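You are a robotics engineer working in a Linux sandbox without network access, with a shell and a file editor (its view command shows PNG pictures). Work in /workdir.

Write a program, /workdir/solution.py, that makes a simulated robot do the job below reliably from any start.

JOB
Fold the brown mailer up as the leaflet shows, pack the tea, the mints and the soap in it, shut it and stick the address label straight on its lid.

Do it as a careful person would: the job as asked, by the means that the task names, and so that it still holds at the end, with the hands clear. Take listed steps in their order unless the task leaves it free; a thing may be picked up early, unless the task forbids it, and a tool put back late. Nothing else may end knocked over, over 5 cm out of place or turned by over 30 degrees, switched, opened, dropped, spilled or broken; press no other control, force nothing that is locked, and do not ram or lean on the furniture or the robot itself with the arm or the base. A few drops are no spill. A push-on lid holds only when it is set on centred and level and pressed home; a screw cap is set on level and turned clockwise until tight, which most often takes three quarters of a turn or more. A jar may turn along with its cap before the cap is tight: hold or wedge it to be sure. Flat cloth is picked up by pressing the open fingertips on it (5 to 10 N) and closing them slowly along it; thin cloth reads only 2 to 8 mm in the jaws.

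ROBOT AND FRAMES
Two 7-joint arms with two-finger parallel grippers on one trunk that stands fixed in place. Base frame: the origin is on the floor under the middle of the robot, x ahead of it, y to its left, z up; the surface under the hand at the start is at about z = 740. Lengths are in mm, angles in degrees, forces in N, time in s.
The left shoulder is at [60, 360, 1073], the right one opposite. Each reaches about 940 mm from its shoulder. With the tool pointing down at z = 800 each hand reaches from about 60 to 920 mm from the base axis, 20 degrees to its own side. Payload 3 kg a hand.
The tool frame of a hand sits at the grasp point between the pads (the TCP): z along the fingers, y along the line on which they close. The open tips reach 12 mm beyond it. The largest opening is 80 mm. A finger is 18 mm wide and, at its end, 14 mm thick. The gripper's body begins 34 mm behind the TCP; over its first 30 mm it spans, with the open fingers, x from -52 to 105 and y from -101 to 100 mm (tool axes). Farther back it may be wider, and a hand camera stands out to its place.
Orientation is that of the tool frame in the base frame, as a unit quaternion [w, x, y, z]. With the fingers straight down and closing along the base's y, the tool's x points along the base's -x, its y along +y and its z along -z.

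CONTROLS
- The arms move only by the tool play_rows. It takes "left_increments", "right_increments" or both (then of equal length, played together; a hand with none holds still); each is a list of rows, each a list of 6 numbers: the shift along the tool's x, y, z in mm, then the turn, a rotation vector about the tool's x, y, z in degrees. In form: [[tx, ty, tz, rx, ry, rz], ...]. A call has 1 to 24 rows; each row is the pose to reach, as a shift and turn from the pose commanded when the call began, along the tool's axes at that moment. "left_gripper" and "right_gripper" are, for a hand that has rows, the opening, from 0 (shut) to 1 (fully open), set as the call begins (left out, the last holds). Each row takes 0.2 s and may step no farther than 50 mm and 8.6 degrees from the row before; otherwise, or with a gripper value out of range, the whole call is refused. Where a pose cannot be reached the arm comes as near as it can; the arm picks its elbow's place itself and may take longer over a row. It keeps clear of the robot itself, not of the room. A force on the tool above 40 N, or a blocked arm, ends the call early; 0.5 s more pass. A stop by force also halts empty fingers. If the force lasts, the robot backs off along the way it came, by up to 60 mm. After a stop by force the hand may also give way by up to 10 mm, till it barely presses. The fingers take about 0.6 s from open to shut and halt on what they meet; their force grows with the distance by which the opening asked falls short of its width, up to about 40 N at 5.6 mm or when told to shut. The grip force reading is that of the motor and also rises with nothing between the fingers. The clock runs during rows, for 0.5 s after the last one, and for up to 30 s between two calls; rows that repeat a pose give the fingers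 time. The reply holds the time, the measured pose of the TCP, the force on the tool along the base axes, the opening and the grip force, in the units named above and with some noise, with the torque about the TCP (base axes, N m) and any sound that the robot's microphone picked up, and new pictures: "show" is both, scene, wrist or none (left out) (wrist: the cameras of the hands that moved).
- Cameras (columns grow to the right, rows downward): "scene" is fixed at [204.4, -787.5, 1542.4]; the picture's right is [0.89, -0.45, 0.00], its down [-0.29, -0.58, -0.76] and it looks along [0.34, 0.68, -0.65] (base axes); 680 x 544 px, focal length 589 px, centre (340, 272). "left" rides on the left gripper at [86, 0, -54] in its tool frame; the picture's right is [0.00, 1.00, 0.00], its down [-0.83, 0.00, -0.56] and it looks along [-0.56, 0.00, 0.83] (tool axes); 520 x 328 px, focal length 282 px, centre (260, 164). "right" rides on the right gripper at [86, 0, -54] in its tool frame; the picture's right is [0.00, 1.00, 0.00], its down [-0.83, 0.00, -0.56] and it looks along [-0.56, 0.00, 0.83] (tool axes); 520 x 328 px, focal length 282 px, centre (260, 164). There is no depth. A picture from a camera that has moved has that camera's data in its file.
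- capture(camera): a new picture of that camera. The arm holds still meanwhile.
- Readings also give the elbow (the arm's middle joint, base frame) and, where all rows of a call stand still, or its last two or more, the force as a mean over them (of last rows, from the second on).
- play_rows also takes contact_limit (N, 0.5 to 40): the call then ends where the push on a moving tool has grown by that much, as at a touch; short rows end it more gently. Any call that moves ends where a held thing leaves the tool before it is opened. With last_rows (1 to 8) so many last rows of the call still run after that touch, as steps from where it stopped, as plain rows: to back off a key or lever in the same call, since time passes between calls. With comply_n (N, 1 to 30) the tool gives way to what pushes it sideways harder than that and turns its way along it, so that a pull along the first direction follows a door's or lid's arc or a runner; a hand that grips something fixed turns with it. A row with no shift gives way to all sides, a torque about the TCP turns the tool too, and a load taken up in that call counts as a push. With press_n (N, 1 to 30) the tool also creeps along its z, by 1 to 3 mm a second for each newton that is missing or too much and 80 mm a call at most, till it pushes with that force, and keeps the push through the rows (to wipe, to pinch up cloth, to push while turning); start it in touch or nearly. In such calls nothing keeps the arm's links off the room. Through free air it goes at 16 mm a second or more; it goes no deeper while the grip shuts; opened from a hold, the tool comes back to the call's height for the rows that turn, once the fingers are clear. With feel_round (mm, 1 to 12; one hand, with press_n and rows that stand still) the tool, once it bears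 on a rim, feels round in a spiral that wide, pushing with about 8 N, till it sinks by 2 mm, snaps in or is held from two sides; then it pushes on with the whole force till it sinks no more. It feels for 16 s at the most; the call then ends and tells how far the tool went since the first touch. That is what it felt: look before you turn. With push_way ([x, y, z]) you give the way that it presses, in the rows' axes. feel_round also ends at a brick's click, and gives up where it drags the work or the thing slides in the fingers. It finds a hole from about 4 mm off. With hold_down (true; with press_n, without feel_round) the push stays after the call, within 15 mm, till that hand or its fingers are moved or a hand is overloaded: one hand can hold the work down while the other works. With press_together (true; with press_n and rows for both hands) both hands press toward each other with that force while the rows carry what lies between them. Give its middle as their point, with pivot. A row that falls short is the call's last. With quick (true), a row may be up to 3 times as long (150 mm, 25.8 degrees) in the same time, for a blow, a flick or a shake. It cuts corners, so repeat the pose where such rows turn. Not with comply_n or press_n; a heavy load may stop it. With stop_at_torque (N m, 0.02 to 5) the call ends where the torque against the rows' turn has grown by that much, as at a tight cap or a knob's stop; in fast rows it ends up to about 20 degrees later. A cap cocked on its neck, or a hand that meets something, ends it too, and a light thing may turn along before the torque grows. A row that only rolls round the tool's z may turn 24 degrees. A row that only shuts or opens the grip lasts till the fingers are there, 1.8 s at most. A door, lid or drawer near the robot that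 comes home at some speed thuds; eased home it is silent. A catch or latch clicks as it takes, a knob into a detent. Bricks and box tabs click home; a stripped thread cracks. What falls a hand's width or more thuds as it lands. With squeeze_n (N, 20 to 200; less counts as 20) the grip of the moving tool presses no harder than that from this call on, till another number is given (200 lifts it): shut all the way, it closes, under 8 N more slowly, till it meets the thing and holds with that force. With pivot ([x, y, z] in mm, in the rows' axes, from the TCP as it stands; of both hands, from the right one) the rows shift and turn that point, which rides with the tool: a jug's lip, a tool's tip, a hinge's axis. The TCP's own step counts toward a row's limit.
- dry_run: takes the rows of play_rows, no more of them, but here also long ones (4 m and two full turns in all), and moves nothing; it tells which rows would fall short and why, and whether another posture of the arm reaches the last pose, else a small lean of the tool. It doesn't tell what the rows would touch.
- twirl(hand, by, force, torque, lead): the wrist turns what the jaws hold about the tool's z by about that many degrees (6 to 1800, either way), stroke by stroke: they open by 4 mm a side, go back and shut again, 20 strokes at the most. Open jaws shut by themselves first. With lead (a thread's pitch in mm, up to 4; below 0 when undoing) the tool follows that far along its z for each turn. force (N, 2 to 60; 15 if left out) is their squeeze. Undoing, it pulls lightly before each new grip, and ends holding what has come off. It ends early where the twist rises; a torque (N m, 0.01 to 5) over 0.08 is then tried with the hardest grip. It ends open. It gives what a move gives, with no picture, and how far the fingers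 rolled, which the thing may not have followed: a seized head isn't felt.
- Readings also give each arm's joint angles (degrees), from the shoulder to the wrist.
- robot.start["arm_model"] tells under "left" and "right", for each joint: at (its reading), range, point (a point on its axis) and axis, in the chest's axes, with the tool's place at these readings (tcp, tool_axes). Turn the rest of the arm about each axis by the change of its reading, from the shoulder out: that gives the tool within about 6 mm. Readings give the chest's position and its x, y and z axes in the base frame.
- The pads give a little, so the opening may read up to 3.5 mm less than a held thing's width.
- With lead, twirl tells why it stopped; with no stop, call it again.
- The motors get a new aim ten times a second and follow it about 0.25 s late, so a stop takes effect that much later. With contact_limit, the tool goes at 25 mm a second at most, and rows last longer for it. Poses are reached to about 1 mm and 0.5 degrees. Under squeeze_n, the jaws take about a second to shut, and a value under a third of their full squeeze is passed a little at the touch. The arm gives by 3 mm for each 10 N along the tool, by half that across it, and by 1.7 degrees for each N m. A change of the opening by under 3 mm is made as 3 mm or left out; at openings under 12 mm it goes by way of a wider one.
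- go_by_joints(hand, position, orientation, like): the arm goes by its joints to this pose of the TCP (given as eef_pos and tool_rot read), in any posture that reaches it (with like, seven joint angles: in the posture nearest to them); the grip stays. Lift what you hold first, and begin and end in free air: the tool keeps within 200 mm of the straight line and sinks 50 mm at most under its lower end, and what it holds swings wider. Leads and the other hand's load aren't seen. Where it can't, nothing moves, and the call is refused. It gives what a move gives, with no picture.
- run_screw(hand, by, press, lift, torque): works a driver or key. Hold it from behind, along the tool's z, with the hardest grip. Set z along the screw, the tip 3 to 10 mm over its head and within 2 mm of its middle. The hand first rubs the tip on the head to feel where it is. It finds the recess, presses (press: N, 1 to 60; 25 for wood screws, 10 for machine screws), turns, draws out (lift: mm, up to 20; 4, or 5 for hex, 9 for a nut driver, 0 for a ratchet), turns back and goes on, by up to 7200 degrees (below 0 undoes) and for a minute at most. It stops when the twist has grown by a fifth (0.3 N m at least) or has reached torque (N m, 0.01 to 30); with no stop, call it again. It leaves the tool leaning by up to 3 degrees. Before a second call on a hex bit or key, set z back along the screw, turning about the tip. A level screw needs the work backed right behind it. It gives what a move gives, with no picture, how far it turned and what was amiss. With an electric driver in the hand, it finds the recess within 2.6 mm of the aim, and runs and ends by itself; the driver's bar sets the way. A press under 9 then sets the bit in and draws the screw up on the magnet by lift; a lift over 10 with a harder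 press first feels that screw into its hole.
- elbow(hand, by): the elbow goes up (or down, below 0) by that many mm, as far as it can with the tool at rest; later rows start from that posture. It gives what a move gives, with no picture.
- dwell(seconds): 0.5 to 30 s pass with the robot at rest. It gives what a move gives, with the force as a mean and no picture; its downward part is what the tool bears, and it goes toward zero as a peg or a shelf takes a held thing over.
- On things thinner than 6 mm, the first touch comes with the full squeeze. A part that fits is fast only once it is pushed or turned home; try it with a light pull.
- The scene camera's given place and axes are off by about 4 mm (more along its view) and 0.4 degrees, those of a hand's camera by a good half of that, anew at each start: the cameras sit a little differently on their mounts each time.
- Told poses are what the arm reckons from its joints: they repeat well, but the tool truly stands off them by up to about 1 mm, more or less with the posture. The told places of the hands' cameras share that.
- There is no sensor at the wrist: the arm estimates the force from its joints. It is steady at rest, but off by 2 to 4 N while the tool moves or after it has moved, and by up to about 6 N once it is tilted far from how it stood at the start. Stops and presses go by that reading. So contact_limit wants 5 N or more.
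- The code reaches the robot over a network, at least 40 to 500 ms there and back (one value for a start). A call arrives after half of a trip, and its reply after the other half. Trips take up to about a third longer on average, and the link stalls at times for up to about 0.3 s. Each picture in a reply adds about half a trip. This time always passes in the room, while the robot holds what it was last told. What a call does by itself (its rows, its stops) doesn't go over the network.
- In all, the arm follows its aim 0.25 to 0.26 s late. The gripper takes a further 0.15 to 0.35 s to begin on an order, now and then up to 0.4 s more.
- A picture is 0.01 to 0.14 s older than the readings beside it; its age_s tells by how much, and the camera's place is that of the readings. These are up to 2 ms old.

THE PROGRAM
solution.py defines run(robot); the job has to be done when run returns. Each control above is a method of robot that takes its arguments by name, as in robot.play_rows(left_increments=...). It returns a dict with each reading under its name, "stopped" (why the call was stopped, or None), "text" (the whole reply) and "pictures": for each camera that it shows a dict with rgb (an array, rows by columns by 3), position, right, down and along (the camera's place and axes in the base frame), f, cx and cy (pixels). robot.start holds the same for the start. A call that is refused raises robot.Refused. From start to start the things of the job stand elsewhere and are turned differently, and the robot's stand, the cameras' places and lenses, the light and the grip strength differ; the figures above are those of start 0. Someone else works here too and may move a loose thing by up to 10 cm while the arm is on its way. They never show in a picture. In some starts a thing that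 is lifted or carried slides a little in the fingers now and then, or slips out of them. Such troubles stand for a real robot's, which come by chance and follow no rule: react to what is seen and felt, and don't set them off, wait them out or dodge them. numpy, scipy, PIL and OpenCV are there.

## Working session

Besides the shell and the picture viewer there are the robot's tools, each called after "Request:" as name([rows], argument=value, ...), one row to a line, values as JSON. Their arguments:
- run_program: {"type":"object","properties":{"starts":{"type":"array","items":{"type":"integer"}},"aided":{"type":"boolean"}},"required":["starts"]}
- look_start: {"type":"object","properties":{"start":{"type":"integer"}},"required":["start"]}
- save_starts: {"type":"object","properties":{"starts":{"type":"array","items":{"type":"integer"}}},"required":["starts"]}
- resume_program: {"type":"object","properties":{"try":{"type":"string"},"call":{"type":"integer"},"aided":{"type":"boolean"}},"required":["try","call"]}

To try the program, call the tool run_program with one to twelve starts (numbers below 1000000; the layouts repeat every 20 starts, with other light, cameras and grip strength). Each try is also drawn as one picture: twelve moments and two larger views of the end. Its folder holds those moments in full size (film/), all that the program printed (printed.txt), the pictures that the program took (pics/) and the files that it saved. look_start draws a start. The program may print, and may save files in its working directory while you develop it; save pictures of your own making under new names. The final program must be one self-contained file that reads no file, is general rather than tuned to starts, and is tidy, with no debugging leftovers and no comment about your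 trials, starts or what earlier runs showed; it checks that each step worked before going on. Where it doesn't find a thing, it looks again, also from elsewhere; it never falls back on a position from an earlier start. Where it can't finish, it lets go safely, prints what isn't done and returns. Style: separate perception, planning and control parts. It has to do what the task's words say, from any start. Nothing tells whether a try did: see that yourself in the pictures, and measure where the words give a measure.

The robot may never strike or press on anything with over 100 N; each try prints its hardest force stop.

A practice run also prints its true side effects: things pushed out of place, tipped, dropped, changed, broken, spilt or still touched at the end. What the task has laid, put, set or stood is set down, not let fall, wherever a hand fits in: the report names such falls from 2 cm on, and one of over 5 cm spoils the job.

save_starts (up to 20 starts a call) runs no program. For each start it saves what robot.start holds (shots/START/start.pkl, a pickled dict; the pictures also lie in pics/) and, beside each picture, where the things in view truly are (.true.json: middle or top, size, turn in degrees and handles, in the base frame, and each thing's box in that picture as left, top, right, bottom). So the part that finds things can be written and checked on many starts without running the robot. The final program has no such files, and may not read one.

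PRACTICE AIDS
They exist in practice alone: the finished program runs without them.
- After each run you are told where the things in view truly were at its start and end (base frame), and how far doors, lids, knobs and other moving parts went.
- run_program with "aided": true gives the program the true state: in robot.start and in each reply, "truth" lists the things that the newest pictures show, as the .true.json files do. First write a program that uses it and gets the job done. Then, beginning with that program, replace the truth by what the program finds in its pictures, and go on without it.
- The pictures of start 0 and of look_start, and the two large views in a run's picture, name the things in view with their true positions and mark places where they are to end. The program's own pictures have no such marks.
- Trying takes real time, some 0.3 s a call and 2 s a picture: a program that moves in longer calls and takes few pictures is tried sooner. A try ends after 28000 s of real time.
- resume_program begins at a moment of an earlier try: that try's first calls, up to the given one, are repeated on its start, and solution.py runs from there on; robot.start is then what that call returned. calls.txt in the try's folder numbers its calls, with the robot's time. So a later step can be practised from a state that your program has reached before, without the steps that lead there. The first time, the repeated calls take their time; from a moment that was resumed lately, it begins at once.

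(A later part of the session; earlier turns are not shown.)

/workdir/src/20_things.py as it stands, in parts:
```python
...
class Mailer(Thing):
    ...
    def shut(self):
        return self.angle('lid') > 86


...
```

```bash
cd /workdir && cat src/30_perception.py; cat dev/tail.py; cat lg ml build mont
```

```text
# ======================================================================================
# Perception
# ======================================================================================

# Colours as (ln red/green, ln blue/green), counted from that of the table in the same picture.
TABLE_CHROMA = vec(-0.25, -0.09)
CHROMAS = {'table': (0, 0), 'card': (0.41, -0.13), 'grey': (0.22, 0.15), 'tea': (-0.42, -0.12),
           'mints': (-0.28, 0.55), 'soap': (0.68, 0.32)}
# How far a camera may sit from its told place: shift, then turn, in its own axes.
MOUNT_SPREAD = vec(2.5, 2.5, 4, 0.25, 0.25, 0.25)
# The share of a hand camera's rows, from the top, that never shows its own fingers.
FINGER_FREE = 0.73
# Edges are measured in pixels as they would be from this distance, however near the camera is.
FIT_DISTANCE = 450

Fit = namedtuple('Fit', 'thing edges share doubt')


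def filled(mask):
    """Each patch of the mask made convex, so that print leaves no holes in it."""
    solid = cv2.medianBlur(mask.astype(np.uint8), 3)
    outlines = cv2.findContours(cv2.morphologyEx(solid, cv2.MORPH_CLOSE, np.ones((5, 5))), cv2.RETR_EXTERNAL, cv2.CHAIN_APPROX_SIMPLE)[0]
    for outline in outlines:
        cv2.fillConvexPoly(solid, cv2.convexHull(outline), 1)
    return solid > 0


class View:
    """One picture, sorted into colours. mounts holds the corrections to the cameras' told places."""

    def __init__(self, camera, picture, mounts):
        self.camera, self.mounts = camera, mounts
        self.told = pose(picture['position'], np.array([picture[axis] for axis in ('right', 'down', 'along')]).T)
        self.focal, self.centre = picture['f'], vec(picture['cx'], picture['cy']) - 0.5
        rgb = cv2.GaussianBlur(np.asarray(picture['rgb'], np.float32), (0, 0), 0.7) + 2
        self.shape = rgb.shape[:2]
        chroma = np.log(rgb[..., ::2] / rgb[..., 1:2])
        table, level = TABLE_CHROMA, 120
        for reach in (0.14, 0.1, 0.07):
            near = np.linalg.norm(chroma[::3, ::3] - table, axis=-1) < reach
            if near.mean() > 0.02:
                table, level = np.median(chroma[::3, ::3][near], 0), np.median(rgb[::3, ::3, 1][near])
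        self.chroma, self.light = chroma - table.astype(np.float32), rgb[..., 1] / np.float32(level)
        nearest = np.argmin([((self.chroma - colour) ** 2).sum(-1) for colour in CHROMAS.values()], 0)
        self.colours = {name: (nearest == i) & (self.light > 0.15) for i, name in enumerate(CHROMAS)}
        grey = nearest == list(CHROMAS).index('grey')
        grey[int(FINGER_FREE * len(grey)):] = False
        self.colours.update(grey=grey & (self.light > 0.75), dark=grey & (self.light < 0.75), white=grey & (self.light > 1.05))
        for name in ITEM_SIZES:
            self.colours[name] = filled(self.colours[name])
            self.colours['table'] &= ~self.colours[name]

    def confine(self, room):
        """Drops the card's colour where it shows the floor or the leaflet's drawings."""
        points = self.on_level(np.indices(self.shape)[::-1].reshape(2, -1).T, TABLE)
        self.colours['card'] &= ((room.inland(points) > 10) & (room.read(room.leaflet_map, points) > 0)).reshape(self.shape)
        return self

    def frame(self, mount=None):
        mount = self.mounts[self.camera] if mount is None else mount
        return self.told @ pose(mount[:3], rot_vec(mount[3:]))

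    def project(self, points, mount=None):
        local = moved(np.linalg.inv(self.frame(mount)), points)
        return self.centre + self.focal * local[..., :2] / np.maximum(local[..., 2:], 1)

    def on_level(self, pixels, height):
        frame = self.frame()
        rays = lifted((pixels - self.centre) / self.focal, 1) @ frame[:3, :3].T
        return frame[:3, 3] + rays * (height - frame[2, 3]) / np.minimum(rays[:, 2:], -1e-3)

    def holds(self, pixels):
        return ((pixels >= 0) & (pixels <= (self.shape[1] - 1, self.shape[0] - 1))).all(-1)

    def read(self, image, pixels):
        """The image at the nearest pixels; 0 outside the picture."""
        inside = self.holds(pixels)
        index = np.where(inside[..., None], pixels + 0.5, 0).astype(int)
        return image[index[..., 1], index[..., 0]] * inside

    def contrast(self, colour):
        """An image that is about 1 on the colour and 0 on what it is told from."""
        if colour == 'white':
            return self.light
        if colour in ITEM_SIZES:
            return self.colours[colour].astype(np.float32)
        way = np.array(CHROMAS[colour], np.float32)
        return self.chroma @ (way / (way @ way))

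    def ground(self, colour):
        """Where the picture shows what a thing of this colour stands out from."""
        if colour == 'white':
            return self.colours['table'] | self.colours['card'] | self.colours['dark']
        return self.colours['table'] | (self.colours['card'] & (colour in ITEM_SIZES))

    def evidence(self, colour):
        return self.colours[colour].astype(np.int8) - self.ground(colour)

    def silhouette(self, thing, colour):
        mask = np.zeros(self.shape, np.uint8)
        for name, frame in thing.frames().items():
            part = thing.parts[name]
            if part.colour == colour:
                low, high = (self.project(moved(frame, lifted(part.outline, z))) for z in (part.low, part.high))
                walls = np.stack([low, np.roll(low, 1, 0), np.roll(high, 1, 0), high], 1)
                for face in (low, high, *walls):
                    cv2.fillPoly(mask, [np.round(face.clip(-9999, 9999) * 16).astype(np.int32)], 1, shift=4)
        return mask


def best_place(thing, views, around, yaws):
    """Coarse search for the place at which the thing's slabs, with their middle near a point, fall on their own colours."""
    frames, spots = thing.local_frames(), {}
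    spacing = math.sqrt(sum(cv2.contourArea(part.outline.astype(np.float32)) for part in thing.parts.values()) / 250)
    for name, part in thing.parts.items():
        axes = [np.arange(low + (high - low) % spacing / 2, high, spacing) for low, high in zip(part.outline.min(0), part.outline.max(0))]
        inner = [p for p in itertools.product(*axes) if cv2.pointPolygonTest(part.outline.astype(np.float32), p, False) > 0]
        heights = np.resize((part.high, part.low), len(inner))
        spots.setdefault(part.colour, []).extend(moved(frames[name], np.c_[np.reshape(inner, (-1, 2)), heights]))
    middle = np.vstack(list(spots.values())).mean(0) * (1, 1, 0)
    evidence = [(view, spots[colour] - middle, view.evidence(colour)) for view in views for colour in spots]
    steps = np.linspace(-1, 1, 9)
    centre, reach, turn = around[:2], 3.5 * spacing, yaws[1] - yaws[0]
    for _ in range(3):
        shifts = lifted(centre + reach * np.array(list(itertools.product(steps, steps))), TABLE)
        scores = np.array([sum(view.read(image, view.project(shifts[:, None] + points @ rot_z(yaw).T)).sum(1)
                               for view, points, image in evidence) for yaw in yaws])
        row, column = np.unravel_index(scores.argmax(), scores.shape)
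        centre, yaw = shifts[column, :2], yaws[row]
        reach, yaws, turn = reach / 2.5, yaw + turn * steps, turn / 2.5
    return vec(*centre - (rot_z(yaw) @ middle)[:2], wrapped(yaw))


def best_angle(thing, views, hinge):
    """The hinge's angle at which the mailer's silhouette explains the pictures best; in doubt, the one it has."""
    evidence = [view.evidence('card') for view in views]

    def score(angle):
        guess = thing.like(angles={hinge: angle})
        return (sum(int(image[view.silhouette(guess, 'card') > 0].sum()) for view, image in zip(views, evidence))
                - abs(angle - thing.angles.get(hinge, 0)) / 2)
    coarse = max(range(-6, 127, 12), key=score)
    return float(max(range(coarse - 9, coarse + 10, 3), key=score))


def match_edges(thing, view, colour, reach):
    """Where the picture shows the silhouette's edges: (part, its points, normals, pixels found) for each part."""
    mask, contrast = view.silhouette(thing, colour), view.contrast(colour)
    offsets = np.arange(-reach - 2.5, reach + 2.6, 0.5)
    matches = []
    for name, frame in thing.frames().items():
        part = thing.parts[name]
        if part.colour != colour:
            continue
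        flat, direction = along_outline(part.outline, 4)
        low, high = (view.project(moved(frame, lifted(flat, z))) for z in (part.low, part.high))
        tangent = view.project(moved(frame, lifted(flat + direction, part.high))) - high
        zoom = max(1, FIT_DISTANCE / np.linalg.norm(moved(frame, (*flat.mean(0), part.high)) - view.told[:3, 3]))
        normal = zoom * tangent[:, ::-1] * (1, -1) / (np.linalg.norm(tangent, axis=1, keepdims=True) + 1e-9)
        for way in (normal, -normal):
            upper = ((high - low) * way).sum(1) >= 0
            pixel = np.where(upper[:, None], high, low)
            line = pixel[:, None] + offsets[:, None] * way[:, None]
            free = view.holds(line).all(1) & (view.read(mask, pixel + 2 * way) + view.read(mask, pixel + 4 * way) == 0)
            free &= view.read(mask, pixel - 3 * way) > 0
            if not free.any():
                continue
            line = line[free].astype(np.float32)
            profile = cv2.remap(contrast, line[..., 0], line[..., 1], cv2.INTER_LINEAR)
            own, ground = view.read(view.colours[colour], line), view.read(view.ground(colour), line)
            drop = np.where(own[:, :-10] & ground[:, 10:], profile[:, 3:-7] - profile[:, 7:-3], 0)
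            around = drop.argmax(1)[:, None] + np.arange(11)
            window = np.take_along_axis(profile, around, 1)
            inner, outer = window[:, :2].mean(1, keepdims=True), window[:, -2:].mean(1, keepdims=True)
            cover = ((window - outer) / np.maximum(inner - outer, 0.1)).clip(0, 1).sum(1)
            offset = offsets[around[:, 0]] + 0.5 * (cover - 0.5)
            clear = drop.max(1) > 0.2
            wrong = ~clear & (own.all(1) | ground.all(1))
            points = np.c_[flat, np.where(upper, part.high, part.low)][free]
            found = pixel[free] + np.where(clear, offset, np.nan)[:, None] * way[free]
            matches.append((name, points[clear | wrong], way[free][clear | wrong] / zoom ** 2, found[clear | wrong]))
    return matches


def fit_edges(thing, views, colour, hinges=(), calibrate=False):
    """Refines the thing's place and named hinges, and the cameras' mounts if asked, by its edges.

    edges counts the points of its edges in plain sight, share is the part of them that lie where the result
    has them, and doubt is how far the thing could be off, in mm.
    """
    mounts = views[0].mounts
    cameras = sorted({view.camera for view in views}) if calibrate else []
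    own = 3 + len(hinges)
    values = np.r_[thing.place, [thing.angles.get(name, 0) for name in hinges], *[mounts[c] for c in cameras]]
    expected = np.r_[values[:own], np.zeros(6 * len(cameras))]
    spread = np.r_[50, 50, 30, [15] * len(hinges), np.tile(MOUNT_SPREAD, len(cameras))]

    def guess(values):
        return thing.like(values[:3], zip(hinges, values[3:own]))

    def misses(values, matches):
        frames, tried = guess(values).frames(), dict(zip(cameras, values[own:].reshape(-1, 6)))
        return np.concatenate([[]] + [((view.project(moved(frames[name], points), tried.get(view.camera)) - found) * way).sum(1)
                                      for view, (name, points, way, found) in matches])

    for reach, tolerance in ((9, 5), (6, 2.5), (3, 1.2), (2, 0.8), (2, 0.8)):
        matches = [(view, match) for view in views for match in match_edges(guess(values), view, colour, reach)]
        miss = misses(values, matches)
        seen = ~np.isnan(miss)
        slopes = np.array([misses(values + step, matches) - miss for step in 0.01 * np.eye(len(values))]).T[seen] / 0.01
        change = np.zeros(len(values))
        for _ in range(4):
            weight = 0.25 / (1 + ((miss[seen] + slopes @ change) / tolerance) ** 2) ** 2
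            information = slopes.T * weight @ slopes + np.diag(spread ** -2.0)
            change = -np.linalg.solve(information, slopes.T * weight @ miss[seen] + (values - expected) / spread ** 2)
        values = values + change
        mounts.update(zip(cameras, values[own:].reshape(-1, 6)))
    size = np.ptp(thing.outline_points()[:, :2], axis=0).max() / 2
    doubt = np.sqrt(np.diag(np.linalg.inv(information))[:3]) * (1, 1, math.radians(size))
    return Fit(guess(values), len(miss), np.sum(abs(miss) < 1.5) / max(len(miss), 20), doubt.max())


def from_above_map(views, images, height):
    """The sum of the views' images, laid over CELLS on a level above the table."""
    points = lifted(CELLS.reshape(-1, 2), TABLE + height)
    return sum(view.read(image, view.project(points)).astype(int) for view, image in zip(views, images)).reshape(CELLS.shape[:2])


def patches(mask, least_area):
    """The cells of each solid patch in a mask over CELLS, the largest first."""
    mask = cv2.morphologyEx(mask.astype(np.uint8), cv2.MORPH_CLOSE, np.ones((3, 3)))
    count, labels, stats, _ = cv2.connectedComponentsWithStats(cv2.morphologyEx(mask, cv2.MORPH_OPEN, np.ones((3, 3))))
    areas = stats[:, cv2.CC_STAT_AREA] * CELL ** 2
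    return [labels == i for i in sorted(range(1, count), key=lambda i: -areas[i]) if areas[i] > least_area]


def hull_of(masks):
    hull = np.zeros(CELLS.shape[:2], np.uint8)
    if masks:
        cv2.fillConvexPoly(hull, cv2.convexHull(np.argwhere(np.any(masks, 0))[:, ::-1].astype(np.int32)), 1)
    return hull > 0


def read_room(views):
    """The table is what shows its colour; the leaflet is the largest pale patch that hides it from every view."""
    bare, pale = (from_above_map(views, [view.colours[colour] for view in views], 0) > 0 for colour in ('table', 'grey'))
    table = hull_of(patches(bare, 10000))
    return Room(table, hull_of(patches(pale & table & ~bare, 10000)[:1]))


def trusted(fit):
    return fit is not None and fit.share > 0.6 and fit.doubt < 2


def search(thing, views, colour, room, yaws=np.arange(-180, 180, 10)):
    """Looks for the thing all over the table; gives the best fit, or None."""
    frames = thing.local_frames()
    height = np.mean([moved(frames[name], (*part.outline.mean(0), part.high))[2]
                      for name, part in thing.parts.items() if part.colour == colour])
    votes = from_above_map(views, [view.evidence(colour) for view in views], height)
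    fits = [fit_edges(thing.like(best_place(thing, views, CELLS[patch].mean(0), yaws)), views, colour)
            for patch in patches((votes > 0) & (room.inland_map > -30) & (room.leaflet_map > 20), 800)[:2]]
    return max(fits, key=lambda fit: fit.share, default=None)


def refound(thing, views, colour, room):
    """The thing where it was, else wherever it now is; None if the views don't show it."""
    fit = fit_edges(thing, views, colour) if thing.place is not None else None
    fit = fit if trusted(fit) else search(thing, views, colour, room)
    return fit.thing if trusted(fit) else None


def read_hinges(mailer, views, hinges):
    for _ in range(2):
        for hinge in hinges:
            mailer = mailer.like(angles={hinge: best_angle(mailer, views, hinge)})
        mailer = fit_edges(mailer, views, 'card').thing
    return fit_edges(mailer, views, 'card', hinges)


def read_mailer(shapes, views, room, hinges):
    """The mailer in whichever of the shapes fits best, with the named hinges measured; None if none fits."""
    fits = [read_hinges(shape, views, hinges) for shape in shapes]
    if max(fit.share for fit in fits) < 0.85:
        found = [search(shape, views, 'card', room, shape.place[2] + np.arange(-60, 61, 10)) for shape in shapes]
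        fits += [read_hinges(fit.thing, views, hinges) for fit in found if fit]
    best = max(fits, key=lambda fit: fit.share)
    return best.thing if trusted(best) else None


def lies_inside(name, mailer, views):
    """Whether the item's colour shows on a level within the open box."""
    points = moved(mailer.frame, lifted(np.mgrid[-92:93:4, -56:57:4].reshape(2, -1).T, CARD + ITEM_SIZES[name][2]))
    return max(view.read(view.colours[name], view.project(points)).sum() for view in views) * 16 > 600


def label_shows(label, views):
    """Whether one of the views shows the label where it is thought to be."""
    part = label.parts['label']
    points = moved(label.frame, lifted(part.outline.mean(0) + np.mgrid[-26:27:4, -36:37:4].reshape(2, -1).T, part.high))
    return max(view.read(view.colours['white'], view.project(points)).mean() for view in views) > 0.4


class Eyes:
    def __init__(self, robot):
        self.robot = robot
        self.mounts = {hand: np.zeros(6) for hand in HANDS}

    def view(self, hand):
        return View(hand, self.robot.capture(camera=hand)['pictures'][hand], self.mounts)
# ---- development wrapper (not part of the final program)
import pickle,base64,zlib,time,traceback,builtins
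STATE=None; STOP=None; TRIES=3
_log=open('log.txt','w')
def log(*a): _log.write(' '.join(str(x) for x in a)+'\n'); _log.flush()
def print(*a): log('PRINT',*a); builtins.print(*a)
np.set_printoptions(precision=1,suppress=True,linewidth=200)
TN={'front':'front wall','back':'back wall','lid':'lid','tuck':'tuck flap'}
for _s,_n in((1,'right'),(-1,'left')):
    TN.update({('ear',_s,-1):_n+' front ear',('ear',_s,1):_n+' back ear',('wall',_s):_n+' outer wall',('rim',_s):_n+' wall top',('lining',_s):_n+' inner wall',('wing',_s):_n+' lid wing'})
class Logged:
    def __init__(s,robot,n=0):
        s.r=robot; s.start=robot.start; s.Refused=robot.Refused; s.n=n; s.T={}; s.take(s.start); s.t=0
    def take(s,r):
        t=r.get('truth') or []
        t=t['things'] if isinstance(t,dict) else t
        for x in t: s.T[x['name'].replace('brown mailer ','')]=dict(x,n=getattr(s,'n',0))
    def changes(s):
        out=[]; old=s.__dict__.setdefault('old',{})
        for k,t in s.T.items():
            if 'now' in t and abs(t['now']-old.get(k,0))>0.25: old[k]=t['now']; out.append('%s=%s'%(''.join(w[0] for w in k.split()),t['now']))
            elif 'now' not in t and 'centre' in t and k not in TN.values() and k!='inside':
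                v=[*t['centre'],t.get('yaw',0)]
                if max(abs(a-b) for a,b in zip(v,old.get(k,[0]*4)))>1.5: old[k]=v; out.append('%s@%s'%(k.split()[-1],','.join('%d'%x for x in v)))
        return ' '.join(out)
    def __getattr__(s,name):
        def call(**kw):
            try: r=getattr(s.r,name)(**kw)
            except s.Refused as e: s.n+=1; log('   #%d REFUSED'%s.n,name,str(e)[:200]); raise
            s.n+=1; s.take(r); s.t=r.get('time',s.t)
            ex=[l for l in r.get('text','').split('\n') if l and not l.startswith(('time','left_','right_','chest','left joints','right joints','stops so far'))]
            if ex and name!='capture': log('   #%d'%s.n,name,' / '.join(ex)[:150])
            if name=='capture':
                c=kw['camera']; p=dict(r['pictures'][c]); p.pop('rgb')
                with open('caps.pkl','ab') as o: pickle.dump((s.n,c,p,r.get('truth')),o)
            else:
                h=kw.get('hand') or ('left' if 'left_increments' in kw else 'right')
                with open('moves.txt','a') as o: o.write(f"{s.n} {name[:4]} {h[0]} rows={len(kw.get(h+'_increments',[]))} p={r[h+'_eef_pos']} F={r[h+'_wrist_force']} w={r[h+'_grip_width']} g={r[h+'_grip_force']} oF={r[OTHER[h]+'_wrist_force']} q={[round(x) for x in r[h+'_joint angles']]} | {s.changes()}\n")
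            return r
        return call
def thing_data(t): return t and (t.place,t.angles,t.lies_on)
def thing_from(base,d): return d and base.like(*d) if d and d[0] is not None else base
def save_state(b,n):
    r=b.room; rep={k:v for k,v in b.arms.reply.items() if k not in('pictures','truth')}
    d=dict(n=n,mailer=thing_data(b.mailer),table=np.packbits(r.inland_map>0),leaflet=np.packbits(r.leaflet_map<0),items={k:thing_data(v) for k,v in r.items.items()},feeder=thing_data(r.feeder),mounts=b.eyes.mounts,reply=rep,aims=b.arms.aims,unsure=b.unsure,
           extra={k:v for k,v in vars(b).items() if isinstance(v,(bool,int,float,str,set))})
    with open('states.pkl','ab') as o: pickle.dump(d,o)
def load_state(d,robot):
    if robot is not None: robot.start=d['reply']
    b=Bench(robot or type('R',(),{'start':d['reply']})); un=lambda k:np.unpackbits(d[k])[:CELLS[...,0].size].reshape(CELLS.shape[:2])>0
    b.room=Room(un('table'),un('leaflet')); b.room.items={k:thing_from(new_item(k),v) for k,v in d['items'].items()}; b.room.feeder=d['feeder'] and thing_from(new_feeder(),d['feeder'])
    b.mailer=thing_from(MAILER,d['mailer']); b.eyes.mounts.update(d['mounts']); b.arms.aims=d['aims']; b.unsure=d['unsure']; vars(b).update(d['extra']); return b
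def compare(r,m,tag,keys=None):
    T={k:t for k,t in r.T.items() if t['n']>=r.n-1}; t=T.get('brown mailer'); err=''
    if t: err='err %s yaw %.1f'%(moved(m.frames()['base'],(0,0,MID))-t['centre'],wrapped(m.place[2]-t['yaw']))
    ab=lambda k:''.join(w[0] for w in TN[k].split())
    A=' '.join('%s=%.0f/%s'%(ab(k),m.angle(k),T[TN[k]].get('now') if TN[k] in T else '?') for k in TN if k in(keys or ()) or (TN[k] in T and abs(T[TN[k]].get('now',0)-m.angle(k))>4))
    log('  #%d %s'%(r.n,tag),m.place,m.lies_on,err,A)
def run(robot):
    d=STATE and pickle.loads(zlib.decompress(base64.b64decode(STATE))); r=Logged(robot,d['n'] if d else 0)
    b=load_state(d,r) if d else Bench(r); G=globals(); t0=time.time()
    def wrap(owner,name,after=None,before=None):
        f=owner[name] if isinstance(owner,dict) else getattr(owner,name)
        def g(*a,**k):
            if before: before(*a,**k)
            x=f(*a,**k)
            if after: after(x,*a,**k)
            return x
        g.__name__=name
        owner.__setitem__(name,g) if isinstance(owner,dict) else setattr(owner,name,g)
    class Stop(BaseException): pass
    for name in('fold_ear','raise_walls','lock_second_side','fold_wing','set_upright','pack_item','shut_lid','take_label','stick_label'):
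        def enter(b,name=name):
            save_state(b,r.n); log('== %s #%d t=%.0f real=%.0f'%(name,r.n,r.t,time.time()-t0))
            if name==STOP: raise Stop
        wrap(G,name,before=enter)
    def fl(x,t,v,c,room):
        if len(v)==1 and c in ITEM_SIZES or c=='white' and x is None: log('   refound #%d'%r.n,c,x and x.place,r.T.get(c,{}).get('centre'),r.T.get(c,{}).get('yaw'))
    wrap(G,'refound',fl)
    wrap(Bench,'survey',lambda x,b:compare(r,b.mailer,'survey'))
    wrap(G,'read_mailer',lambda m,shapes,views,room,hinges:compare(r,m,'look',hinges) if m else log('  #%d look FAILED'%r.n))
    wrap(G,'square_walls',lambda x,b,*a:compare(r,b.mailer,'square',('back','front')))
    wrap(Bench,'prepare',lambda x,b,*a,**k:log('  plan',x[0] if not isinstance(x[0],Plan) else x[0].act.subject,''.join(h.name[0] for h in x[1:]),b.mailer.place,'merit %.0f'%merits.get(id(x[1].post),0)))
    merits={}
    wrap(G,'best_plan',lambda p,*a:p and merits.update({id(p.posts[0]):p.merit}))
    wrap(Bench,'slide',before=lambda b,p:log('  slide #%d'%r.n,p.posts[0].hand,'merit %.0f'%p.merit,b.mailer.place,'->',place_of(b.mailer.frame@p.act.subject[0][-1]@np.linalg.inv(p.act.subject[0][0]))))
    wrap(Bench,'pick',lambda x,b,n,hs:log('  picked #%d'%r.n,n,b.load.hand.name,place_of(b.load.hand.frame),r.T.get(n,{}).get('centre'),r.T.get(n,{}).get('yaw'),b.load.hand.opening))
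    try: (G.get('experiment') or do_job)(b)
    except Stop: pass
    except Exception: log(traceback.format_exc())
    log('END #%d t=%.0f real=%.0f'%(r.n,r.t,time.time()-t0))
    if r.T:
        for h in HANDS: r.capture(camera=h)
        for k in('brown mailer','inside','lid','tuck flap','address label',*ITEM_SIZES):
            t=r.T.get(k)
            if t and t['n']>=r.n-1: log('   ',k,*[t[x] for x in('centre','yaw','tilt','now','foot_top_z') if x in t])
#!/bin/bash
for d in /workdir/runs/$1*/; do echo "--- $(basename $d)"; cut -c1-${2:-200} $d/log.txt; done
#!/bin/bash
# ml RUN FROM TO: short listing of moves
awk -v a=${2:-0} -v b=${3:-9999} '$1>=a && $1<=b' /workdir/runs/$1*/moves.txt | sed -E 's/ q=\[[^]]*\]//; s/play //; s/rows=/n/; s/, /,/g' | cut -c1-${4:-190}
#!/bin/bash
# ./build [extra files]: joins src/*.py into solution.py
cd /workdir; python - "$@" <<'P'
import glob,sys
open('solution.py','w').write('\n\n'.join(open(f).read() for f in sorted(glob.glob('src/*.py'))+sys.argv[1:]))
P
#!/usr/bin/env python
import cv2,glob,numpy as np,sys
# mont RUN PATTERN COLS SCALE [LAST] [rot] [x0,y0,x1,y1]
a=sys.argv; F=sorted(glob.glob(f'/workdir/runs/{a[1]}*/pics/*{a[2]}.png'),key=lambda f:int(f.split('/')[-1].split('_')[0])); n=int(a[3]); s=float(a[4])
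if len(a)>5: F=eval('F['+a[5]+']') if ':' in a[5] else [F[int(i)] for i in a[5].split(',')]
I=[]
for f in F:
    i=cv2.imread(f)
    if len(a)>7: x0,y0,x1,y1=map(int,a[7].split(',')); i=i[y0:y1,x0:x1]
    if len(a)>6: i=np.ascontiguousarray(np.rot90(i,int(a[6])))
    i=cv2.resize(i,None,fx=s,fy=s,interpolation=cv2.INTER_CUBIC); cv2.putText(i,f.split('/')[-1][:-4],(3,14),0,.45,(0,255,255)); I.append(i)
H=max(i.shape[0] for i in I); W=max(i.shape[1] for i in I); I=[np.pad(i,((0,H-i.shape[0]),(0,W-i.shape[1]),(0,0))) for i in I]
I+=[I[0]*0]*(-len(I)%n); cv2.imwrite('/workdir/tmp/a.png',np.vstack([np.hstack(I[k:k+n]) for k in range(0,len(I),n)]))
```

```bash
cd /workdir && for s in 28 37; do echo "=== $s"; ./lg 072_start$s 150 | cut -c1-170 | tail -40; done
```

```text
=== 28
   refound #421 mints [321.  402.2 -20. ] [320.0, 401.0, 749.0] -16.0
   refound #427 mints [320.5 400.  -16.2] [319.0, 400.0, 749.0] -16.0
  picked #430 mints left [320.5 400.  -16.2] [320.0, 400.0, 859.0] -16.0 41.6
  plan mints l [ 541.3   61.6 -159.5] merit 25
   #431 REFUSED go_by_joints it found no way there; nothing moved
  #446 look [ 541.3   61.5 -159.5] base err [1.3 1.5 0.5] yaw 0.5 
== pack_item #446 t=837 real=1014
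  plan soap l [ 541.3   61.5 -159.5] merit 25
   refound #450 soap [330.1 629.5 -35. ] [330.0, 630.0, 750.0] -35.0
  picked #453 soap left [330.1 629.5 -35. ] [329.0, 629.0, 861.0] -35.0 47.8
  plan soap l [ 541.3   61.5 -159.5] merit 25
  #470 look [ 541.3   61.9 -159.5] base err [1.3 1.9 0.5] yaw 0.5 
== shut_lid #470 t=876 real=1051
  plan lid rl [ 541.3   61.9 -159.5] merit 15
  #494 look [ 538.1   68.9 -159.4] base err [0.1 1.9 0.5] yaw 0.6 l=122/? tf=78/88.5
Traceback (most recent call last):
  File "solution.py", line 2140, in run
    try: (G.get('experiment') or do_job)(b)
         ~~~~~~~~~~~~~~~~~~~~~~~~~~~~~~~^^^
  File "solution.py", line 2034, in do_job
    step(bench)
    ~~~~^^^^^^^
  File "solution.py", line 2118, in g
    x=f(*a,**k)
  File "solution.py", line 1957, in shut_lid
    bench.look()
    ~~~~~~~~~~^^
  File "solution.py", line 1607, in look
    square = [flap for flap in FLAPS if mailer.stands(flap)] + ['lid', 'tuck'] * mailer.shut
                                                               ~~~~~~~~~~~~~~~~^~~~~~~~~~~~~
TypeError: can't multiply sequence by non-int of type 'numpy.bool'

END #494 t=936 real=1128
    brown mailer [538.0, 67.0, 741.0] -160.0 0 [740.0, 743.0]
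    inside -160.0
    tuck flap [517.0, 122.0, 773.0] 88.5
    address label [363.0, -315.0, 815.0] -54.0 0 [814.0, 816.0]
    tea [584.0, 92.0, 753.0] 111.0 0 [743.0, 764.0]
    mints [486.0, 58.0, 752.0] -68.0 0 [743.0, 761.0]
    soap [533.0, 75.0, 753.0] 110.0 0 [743.0, 764.0]
=== 37
  plan tea l [451.5 -39.6 -98.4] merit 25
  #335 look [451.1 -39.3 -98.4] base err [ 1.1 -1.3  0.5] yaw 0.6 
== pack_item #335 t=645 real=797
  plan mints l [451.1 -39.3 -98.4] merit 25
   refound #339 mints [ 440.6  342.6 -123.1] [441.0, 345.0, 749.0] 57.0
  picked #342 mints left [ 440.6  342.6 -123.1] [442.0, 344.0, 859.0] 57.0 41.5
  plan mints l [451.1 -39.3 -98.4] merit 25
  #357 look [450.2 -42.3 -97.8] base err [ 1.2 -0.3  0.5] yaw 0.2 
== pack_item #357 t=680 real=836
  plan soap l [450.2 -42.3 -97.8] merit 25
   refound #361 soap [419.3 628.2 -14.3] [420.0, 629.0, 750.0] 166.0
  picked #364 soap left [419.3 628.2 -14.3] [419.0, 627.0, 860.0] 166.0 47.5
  plan soap l [450.2 -42.3 -97.8] merit 25
  #378 look [450.3 -42.6 -97.8] base err [ 1.3 -0.6  0.5] yaw 0.2 
== shut_lid #378 t=716 real=871
  plan lid rl [450.3 -42.6 -97.8] merit 12
  #404 look [445.5 -42.9 -97.6] base err [ 0.5 -0.9  0.5] yaw 0.4 l=87/? tf=85/?
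Traceback (most recent call last):
  File "solution.py", line 2140, in run
    try: (G.get('experiment') or do_job)(b)
         ~~~~~~~~~~~~~~~~~~~~~~~~~~~~~~~^^^
  File "solution.py", line 2034, in do_job
    step(bench)
    ~~~~^^^^^^^
  File "solution.py", line 2118, in g
    x=f(*a,**k)
  File "solution.py", line 1957, in shut_lid
    bench.look()
    ~~~~~~~~~~^^
  File "solution.py", line 1607, in look
    square = [flap for flap in FLAPS if mailer.stands(flap)] + ['lid', 'tuck'] * mailer.shut
                                                               ~~~~~~~~~~~~~~~~^~~~~~~~~~~~~
TypeError: can't multiply sequence by non-int of type 'numpy.bool'

END #404 t=778 real=956
    brown mailer [445.0, -42.0, 741.0] -98.0 0 [740.0, 743.0]
    inside -98.0
    address label [467.0, -412.0, 815.0] -104.0 0 [814.0, 816.0]
    mints [428.0, -94.0, 752.0] 174.0 0 [743.0, 761.0]
    soap [438.0, -44.0, 753.0] -7.0 0 [743.0, 764.0]
```

```bash
cd /workdir && sed -i "s/return self.angle('lid') > 86/return bool(self.angle('lid') > 86)/" src/20_things.py && for s in 23 34; do echo "=== $s"; ./lg 072_start$s 150 | cut -c1-150 | awk '!/REFUSED/ || c++<6' | head -40; done; echo; ./lg 072_start39 130 | awk '!/REFUSED/ || c++<10' | tail -42; grep -c REFUSED runs/072*/log.txt
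```

```text
=== 23
--- 072_start23
  #18 survey [326.9  74.2 -96.4] base err [-1.1  0.2  0.5] yaw 0.6 
== fold_ear #18 t=32 real=37
  plan ('ear', 1, 1) lr [326.9  74.2 -96.4] merit 5
   #21 REFUSED go_by_joints it found no way there; nothing moved
   #23 REFUSED go_by_joints it found no way there; nothing moved
   #25 REFUSED go_by_joints it found no way there; nothing moved
   #26 REFUSED go_by_joints it found no way there; nothing moved
PRINT fold 4 of the ears: it found no way there; nothing moved
  #33 look [326.7  74.  -96.4] base err [-1.3 -0.   0.5] yaw 0.6 rbe=0/?
== fold_ear #33 t=56 real=53
  plan ('ear', 1, 1) lr [326.7  74.  -96.4] merit 5
   #36 REFUSED go_by_joints it found no way there; nothing moved
   #38 REFUSED go_by_joints it found no way there; nothing moved
PRINT fold 4 of the ears: it found no way there; nothing moved
  #48 look [326.6  73.9 -96.4] base err [-1.4 -0.1  0.5] yaw 0.6 rbe=1/?
== fold_ear #48 t=75 real=67
  plan ('ear', 1, 1) lr [326.6  73.9 -96.4] merit 5
PRINT fold 4 of the ears: it found no way there; nothing moved
  #63 look [326.6  74.1 -96.4] base err [-1.4  0.1  0.5] yaw 0.6 rbe=0/?
PRINT not done: fold 4 of the ears
PRINT not done: raise the walls
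PRINT not done: lock the second side wall
PRINT not done: fold 2 of the wings
PRINT not done: set the box upright
PRINT not done: pack the tea, mints, soap
PRINT not done: shut the lid
PRINT not done: take the label
PRINT not done: stick the label on
END #63 t=94 real=80
    brown mailer [328.0, 74.0, 741.0] -97.0 0 [740.0, 743.0]
    inside -97.0
    address label [615.0, -275.0, 815.0] -91.0 0 [814.0, 816.0]
    tea [454.0, 366.0, 750.0] 59.0 0 [740.0, 761.0]
    mints [534.0, 253.0, 749.0] -172.0 0 [740.0, 758.0]
    soap [303.0, 391.0, 750.0] 126.0 0 [740.0, 761.0]
=== 34
--- 072_start34
  #18 survey [411.1 -24.3 -49.5] base err [1.1 0.7 0.5] yaw -0.5 
== fold_ear #18 t=38 real=37
  plan ('ear', 1, -1) lr [411.1 -24.3 -49.5] merit 22
  #43 look [411.4 -23.8 -49.7] base err [1.4 0.2 0.5] yaw 0.3 rfe=95/91.9
== fold_ear #43 t=100 real=110
  plan ('ear', 1, 1) rl [411.4 -23.8 -49.7] merit 18
  #76 look [410.3 -22.8 -49.2] base err [ 1.3  1.2 -0.5] yaw -0.2 rbe=96/?
== fold_ear #76 t=178 real=207
  plan ('ear', -1, 1) rl [410.3 -22.8 -49.2] merit 17
  #101 look [410.3 -23.2 -49.4] base err [ 1.3  0.8 -0.5] yaw -0.4 lbe=96/?
== fold_ear #101 t=238 real=277
   #105 REFUSED go_by_joints it found no way there; nothing moved
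   #107 REFUSED go_by_joints it found no way there; nothing moved
   #109 REFUSED go_by_joints it found no way there; nothing moved
   #111 REFUSED go_by_joints it found no way there; nothing moved
PRINT fold 1 of the ears: it found no way there; nothing moved
  #118 look [410.3 -23.2 -49.4] base err [ 1.3  0.8 -0.5] yaw -0.4 
== fold_ear #118 t=268 real=300
   #122 REFUSED go_by_joints it found no way there; nothing moved
   #124 REFUSED go_by_joints it found no way there; nothing moved
PRINT fold 1 of the ears: it found no way there; nothing moved
  #135 look [410.3 -23.3 -49.4] base err [ 1.3  0.7 -0.5] yaw -0.4 
== fold_ear #135 t=297 real=322
PRINT fold 1 of the ears: it found no way there; nothing moved
  #152 look [410.3 -23.2 -49.4] base err [ 1.3  0.8 -0.5] yaw -0.4 
PRINT not done: fold 1 of the ears
PRINT not done: raise the walls
PRINT not done: lock the second side wall
PRINT not done: fold 2 of the wings
PRINT not done: set the box upright
PRINT not done: pack the tea, mints, soap
PRINT not done: shut the lid
PRINT not done: take the label
PRINT not done: stick the label on
END #152 t=325 real=343
    brown mailer [409.0, -24.0, 742.0] -49.0 0 [740.0, 743.0]
    inside -49.0
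    address label [574.0, -381.0, 815.0] -80.0 0 [814.0, 816.0]
    tea [355.0, 259.0, 750.0] 60.0 0 [740.0, 761.0]

  #267 look [303.8  19.8 -89.1] back err [ 2.3 -0.3  0. ] yaw -0.1 rlw=93/? lwt=80/89.5 liw=100/89.9
== fold_wing #267 t=552 real=648
  plan -1 rl [303.8  19.8 -89.1] merit 14
  #294 look [300.6  17.8 -88.7] back err [-1.  -1.8  0. ] yaw 0.3 lwt=80/89.5 liw=100/89.9 llw=96/?
== set_upright #294 t=608 real=710
  plan 1 l [300.6  17.8 -88.7] merit 15
  #308 look [411.8  20.1 -87.8] base err [ 0.8 -0.9  0.5] yaw 1.2 lwt=80/89.5 liw=100/89.9
== pack_item #308 t=634 real=741
  slide #308 left merit 10 [411.8  20.1 -87.8] -> [ 440.   40. -180.]
   #312 REFUSED go_by_joints it found no way there; nothing moved
   #314 REFUSED go_by_joints it found no way there; nothing moved
   #315 REFUSED go_by_joints it found no way there; nothing moved
   #316 REFUSED go_by_joints it found no way there; nothing moved
PRINT pack the tea, mints, soap: it found no way there; nothing moved
  #324 look [412.   20.  -87.9] base err [ 1.  -1.   0.5] yaw 1.1 lwt=80/89.5 liw=100/89.9
== pack_item #324 t=666 real=774
  slide #324 left merit 10 [412.   20.  -87.9] -> [ 440.   40. -180.]
   #327 REFUSED go_by_joints it found no way there; nothing moved
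   #329 REFUSED go_by_joints it found no way there; nothing moved
   #330 REFUSED go_by_joints it found no way there; nothing moved
   #332 REFUSED go_by_joints it found no way there; nothing moved
PRINT pack the tea, mints, soap: it found no way there; nothing moved
  #339 look [412.4  20.2 -88.1] base err [ 1.4 -0.8  0.5] yaw 0.9 lwt=80/89.5 liw=100/89.9
== pack_item #339 t=695 real=805
  slide #339 left merit 10 [412.4  20.2 -88.1] -> [ 440.   40. -180.]
   #342 REFUSED go_by_joints it found no way there; nothing moved
   #344 REFUSED go_by_joints it found no way there; nothing moved
PRINT pack the tea, mints, soap: it found no way there; nothing moved
  #355 look [411.5  19.8 -87.8] base err [ 0.5 -1.2  0.5] yaw 1.2 lwt=80/89.5 liw=100/89.9
PRINT not done: pack the tea, mints, soap
PRINT not done: shut the lid
PRINT not done: take the label
PRINT not done: stick the label on
END #355 t=725 real=836
    brown mailer [411.0, 21.0, 741.0] -89.0 0 [740.0, 743.0]
    inside -89.0
    lid [472.0, 22.0, 866.0] -0.1
    tuck flap [472.0, 22.0, 955.0] 0.3
    address label [499.0, -409.0, 815.0] -92.0 0 [814.0, 816.0]
    tea [669.0, 298.0, 750.0] -90.0 0 [740.0, 761.0]
    mints [578.0, 339.0, 749.0] -113.0 0 [740.0, 758.0]
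    soap [480.0, 631.0, 750.0] 69.0 0 [740.0, 761.0]
runs/072_start22/log.txt:1
runs/072_start23/log.txt:12
runs/072_start27/log.txt:0
runs/072_start28/log.txt:1
runs/072_start30/log.txt:0
runs/072_start34/log.txt:12
runs/072_start37/log.txt:0
runs/072_start39/log.txt:12
```

```bash
cd /workdir && for s in 22 30 27; do echo "=== $s"; ./lg 072_start$s 170 | awk '!/REFUSED/ || c++<4' | tail -22; done; ls runs/072_start22; head -5 runs/072_start22/calls.txt
```

```text
=== 22
PRINT raise the walls: stopped in row 6 (right hand): the force on the tool passed its limit at 40 N (the readings are from after the stop) (hand on the other arm); the c
   #307 play_rows left hand out of reach, approached as far as the arm can: row 2 (row 2: the arm would meet the other arm; short by 19.0 mm and 0.0 degrees)
  #315 look [580.9 119.8  91.3] back err [-1.3 -0.6  0.1] yaw 0.3 fw=49/50.9 bw=48/? rwt=15/32.9 riw=20/-0.3
== raise_walls #315 t=700 real=841
  plan -1 lrlr [580.9 119.8  91.3] merit 10
PRINT raise the walls: no clear way for the left arm
  #339 look [563.2 119.5  91.1] back err [-1.5 -0.9  0.5] yaw 0.1 fw=49/51.4 bw=48/? rwt=15/32.9 riw=20/-0.3
PRINT not done: raise the walls
PRINT not done: lock the second side wall
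PRINT not done: fold 2 of the wings
PRINT not done: set the box upright
PRINT not done: pack the tea, mints, soap
PRINT not done: shut the lid
PRINT not done: take the label
PRINT not done: stick the label on
END #339 t=752 real=912
    brown mailer [544.0, 120.0, 787.0] 91.0 47 [741.0, 833.0]
    inside 91.0
    address label [428.0, -394.0, 815.0] -99.0 0 [814.0, 816.0]
    tea [482.0, 628.0, 750.0] 133.0 0 [740.0, 761.0]
    mints [329.0, 630.0, 749.0] -14.0 0 [740.0, 758.0]
    soap [629.0, 629.0, 750.0] -111.0 0 [740.0, 761.0]
=== 30
   #303 play_rows stopped in row 6 (left hand): the force on the tool passed its limit at 40 N (the readings are from after the stop); the commanded pose is now the mea
PRINT raise the walls: stopped in row 6 (left hand): the force on the tool passed its limit at 40 N (the readings are from after the stop); the commanded pose is now the 
  #309 look [595.1 -45.4  99.9] back err [-2.4 -0.8  0.7] yaw -0.1 fw=53/? bw=47/? rwt=16/33.6 riw=20/0.3
== raise_walls #309 t=682 real=848
  plan 1 rlrl [595.1 -45.4  99.9] merit 11
  #330 square [582.3 -48.1  99.9] back err [ 3.5  3.  -0.8] yaw 0.9 fw=77/92.2 bw=81/91.5 row=2/5.9 rwt=16/33.6 riw=20/0.3
  #386 look [565.2 -50.2 100.5] back err [-1.5 -0.9 -1.1] yaw 0.5 fw=55/? bw=48/? row=1/? rwt=27/34.1 riw=7/0.3
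PRINT not done: raise the walls
PRINT not done: lock the second side wall
PRINT not done: fold 2 of the wings
PRINT not done: set the box upright
PRINT not done: pack the tea, mints, soap
PRINT not done: shut the lid
PRINT not done: take the label
PRINT not done: stick the label on
END #386 t=835 real=1056
    brown mailer [547.0, -53.0, 788.0] 100.0 48 [741.0, 834.0]
    inside 100.0
    address label [453.0, -325.0, 815.0] -69.0 0 [814.0, 816.0]
    tea [360.0, 659.0, 750.0] 84.0 0 [740.0, 761.0]
    mints [600.0, 660.0, 749.0] -145.0 0 [740.0, 758.0]
    soap [479.0, 661.0, 750.0] 36.0 0 [740.0, 761.0]
=== 27
  slide #275 left merit 25 [511.4 -29.5  -0. ] -> [600. -40.  30.]
  #286 look FAILED
  #302 look FAILED
PRINT raise the walls: the mailer is not to be made out
  #304 look FAILED
  #320 look FAILED
PRINT not done: raise the walls
PRINT not done: lock the second side wall
PRINT not done: fold 2 of the wings
PRINT not done: set the box upright
PRINT not done: pack the tea, mints, soap
PRINT not done: shut the lid
PRINT not done: take the label
PRINT not done: stick the label on
END #320 t=645 real=776
    brown mailer [593.0, -26.0, 785.0] 30.0 45 [741.0, 830.0]
    inside 30.0
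    tuck flap [462.0, 196.0, 742.0] 0.0
    address label [530.0, -432.0, 815.0] -109.0 0 [814.0, 816.0]
    tea [679.0, 250.0, 750.0] 70.0 0 [740.0, 761.0]
    mints [451.0, 509.0, 749.0] -31.0 0 [740.0, 758.0]
    soap [630.0, 344.0, 750.0] -92.0 0 [740.0, 761.0]
calls.txt
caps.pkl
film
film.png
log.txt
moves.txt
pics
printed.txt
solution.py
states.pkl
1 3.3 s go_by_joints
2 7.0 s go_by_joints
3 9.0 s go_by_joints
4 9.4 s capture
5 12.4 s go_by_joints
```

```bash
cd /workdir && p(){ awk -v a=$2 -v b=$3 '$1>=a && $1<=b' runs/072_start$1/moves.txt | sed -E 's/F=\[[^]]*\] //g; s/ oF=//; s/, /,/g' | cut -c1-170; echo; }; p 23 17 30; p 34 99 114; p 39 306 320; p 28 429 436; grep -B1 -A1 REFUSED runs/072_start22/log.txt | cut -c1-150
```

```text
17 go_b r rows=0 p=[487.7,-382.6,1128.4] w=80.1 g=0.0 oq=[-2,-23,-1,134,0,69,-93] | 
19 go_b l rows=0 p=[424.9,312.9,961.1] w=80.1 g=0.1 oq=[-10,1,27,134,-18,83,-38] | 
20 go_b l rows=0 p=[365.4,239.1,918.2] w=80.1 g=0.0 oq=[-32,23,68,135,-36,96,16] | 
22 go_b l rows=0 p=[315.9,219.1,837.9] w=80.1 g=0.1 oq=[-48,54,84,152,-69,93,54] | 
24 go_b l rows=0 p=[311.4,168.1,855.4] w=80.1 g=0.0 oq=[-56,76,92,160,-88,98,74] | 
27 play l rows=3 p=[311.3,168.1,855.1] w=80.1 g=0.1 oq=[-56,76,92,160,-88,98,74] | 
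28 play l rows=3 p=[301.0,148.6,911.3] w=80.1 g=0.0 oq=[-53,76,102,157,-78,102,75] | 
29 play l rows=3 p=[301.2,149.4,969.0] w=80.1 g=0.1 oq=[-54,76,112,155,-69,107,73] | 
30 go_b l rows=0 p=[299.4,286.9,846.7] w=80.1 g=0.0 oq=[-29,27,57,144,-35,88,-10] | 

99 go_b l rows=0 p=[487.8,381.9,1128.4] w=79.9 g=0.1 oq=[-2,-23,-1,134,0,69,-93] | 
102 go_b l rows=0 p=[510.6,238.4,1041.4] w=79.9 g=0.0 oq=[-12,-8,32,130,-16,67,-81] | 
103 go_b l rows=0 p=[464.9,61.8,995.4] w=79.9 g=0.0 oq=[-23,6,67,126,-30,64,-72] | 
104 go_b l rows=0 p=[405.1,240.2,839.5] w=79.9 g=0.0 oq=[-60,38,78,145,-51,64,-65] | 
106 go_b l rows=0 p=[366.2,258.1,833.1] w=79.9 g=0.1 oq=[-79,54,83,154,-62,64,-61] | 
108 go_b l rows=0 p=[357.9,259.1,846.6] w=79.9 g=0.0 oq=[-89,62,87,159,-68,64,-59] | 
110 go_b l rows=0 p=[357.1,259.9,856.5] w=79.9 g=0.0 oq=[-94,66,88,161,-71,64,-58] | 
112 play l rows=3 p=[357.0,259.7,856.6] w=79.9 g=0.0 oq=[-94,66,88,161,-71,64,-58] | 
113 play l rows=4 p=[366.3,267.7,915.6] w=79.9 g=0.1 oq=[-98,68,100,160,-61,71,-61] | 
114 play l rows=3 p=[366.4,267.8,970.7] w=79.9 g=0.1 oq=[-100,71,110,158,-52,78,-62] | 

306 go_b l rows=0 p=[487.8,383.3,1128.4] w=36.5 g=0.0 oq=[-2,-23,-1,134,0,69,-93] | 
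309 go_b l rows=0 p=[361.0,401.3,1046.7] w=36.5 g=0.1 oq=[-23,-22,32,144,-20,90,-35] | 
310 go_b l rows=0 p=[274.7,444.6,1069.5] w=36.5 g=0.0 oq=[-47,-20,67,155,-39,112,22] | 
311 go_b l rows=0 p=[324.8,360.7,879.3] w=36.5 g=0.1 oq=[-53,28,82,159,-68,98,63] | 
313 go_b l rows=0 p=[321.1,238.1,844.6] w=36.5 g=0.1 oq=[-57,57,90,161,-84,96,85] | 
317 play l rows=3 p=[321.1,238.3,844.5] w=48.5 g=0.1 oq=[-57,57,90,161,-84,96,85] | 
318 play l rows=3 p=[307.0,204.4,892.0] w=48.5 g=0.1 oq=[-54,57,100,159,-74,100,86] | 
319 play l rows=4 p=[307.3,204.3,969.8] w=48.5 g=0.0 oq=[-59,61,115,156,-64,109,80] | 
320 go_b l rows=0 p=[283.8,317.0,853.1] w=48.5 g=0.2 oq=[-52,36,77,153,-50,94,29] | 

429 play l rows=4 p=[317.7,401.1,757.0] w=41.6 g=20.1 oq=[-73,26,38,159,-140,10,86] | 
430 play l rows=5 p=[317.7,400.5,867.1] w=41.6 g=19.7 oq=[-55,-4,29,160,-145,-18,104] | mints@320,400,859,-16
432 go_b l rows=0 p=[430.6,340.2,860.8] w=41.6 g=19.9 oq=[-54,4,41,155,-115,-4,74] | mints@434,340,853,-29
433 go_b l rows=0 p=[500.4,276.8,868.5] w=41.6 g=20.4 oq=[-54,12,54,150,-82,10,39] | mints@504,277,861,-38
434 go_b l rows=0 p=[473.1,100.6,935.5] w=41.6 g=19.7 oq=[-59,30,86,139,-21,39,-26] | mints@472,98,928,-70
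435 play l rows=5 p=[500.3,73.5,832.4] w=41.6 g=19.5 oq=[-31,38,56,132,-30,29,-22] | mints@500,71,824,-70

  picked #161 mints left [363.6 424.8 165.6] [364.0, 425.0, 859.0] -14.0 41.5
   #162 REFUSED go_by_joints it found no way there; nothing moved
  #173 look [ 441.7    0.4 -150.3] base err [ 0.7 -0.6 -0.5] yaw -0.3 
```

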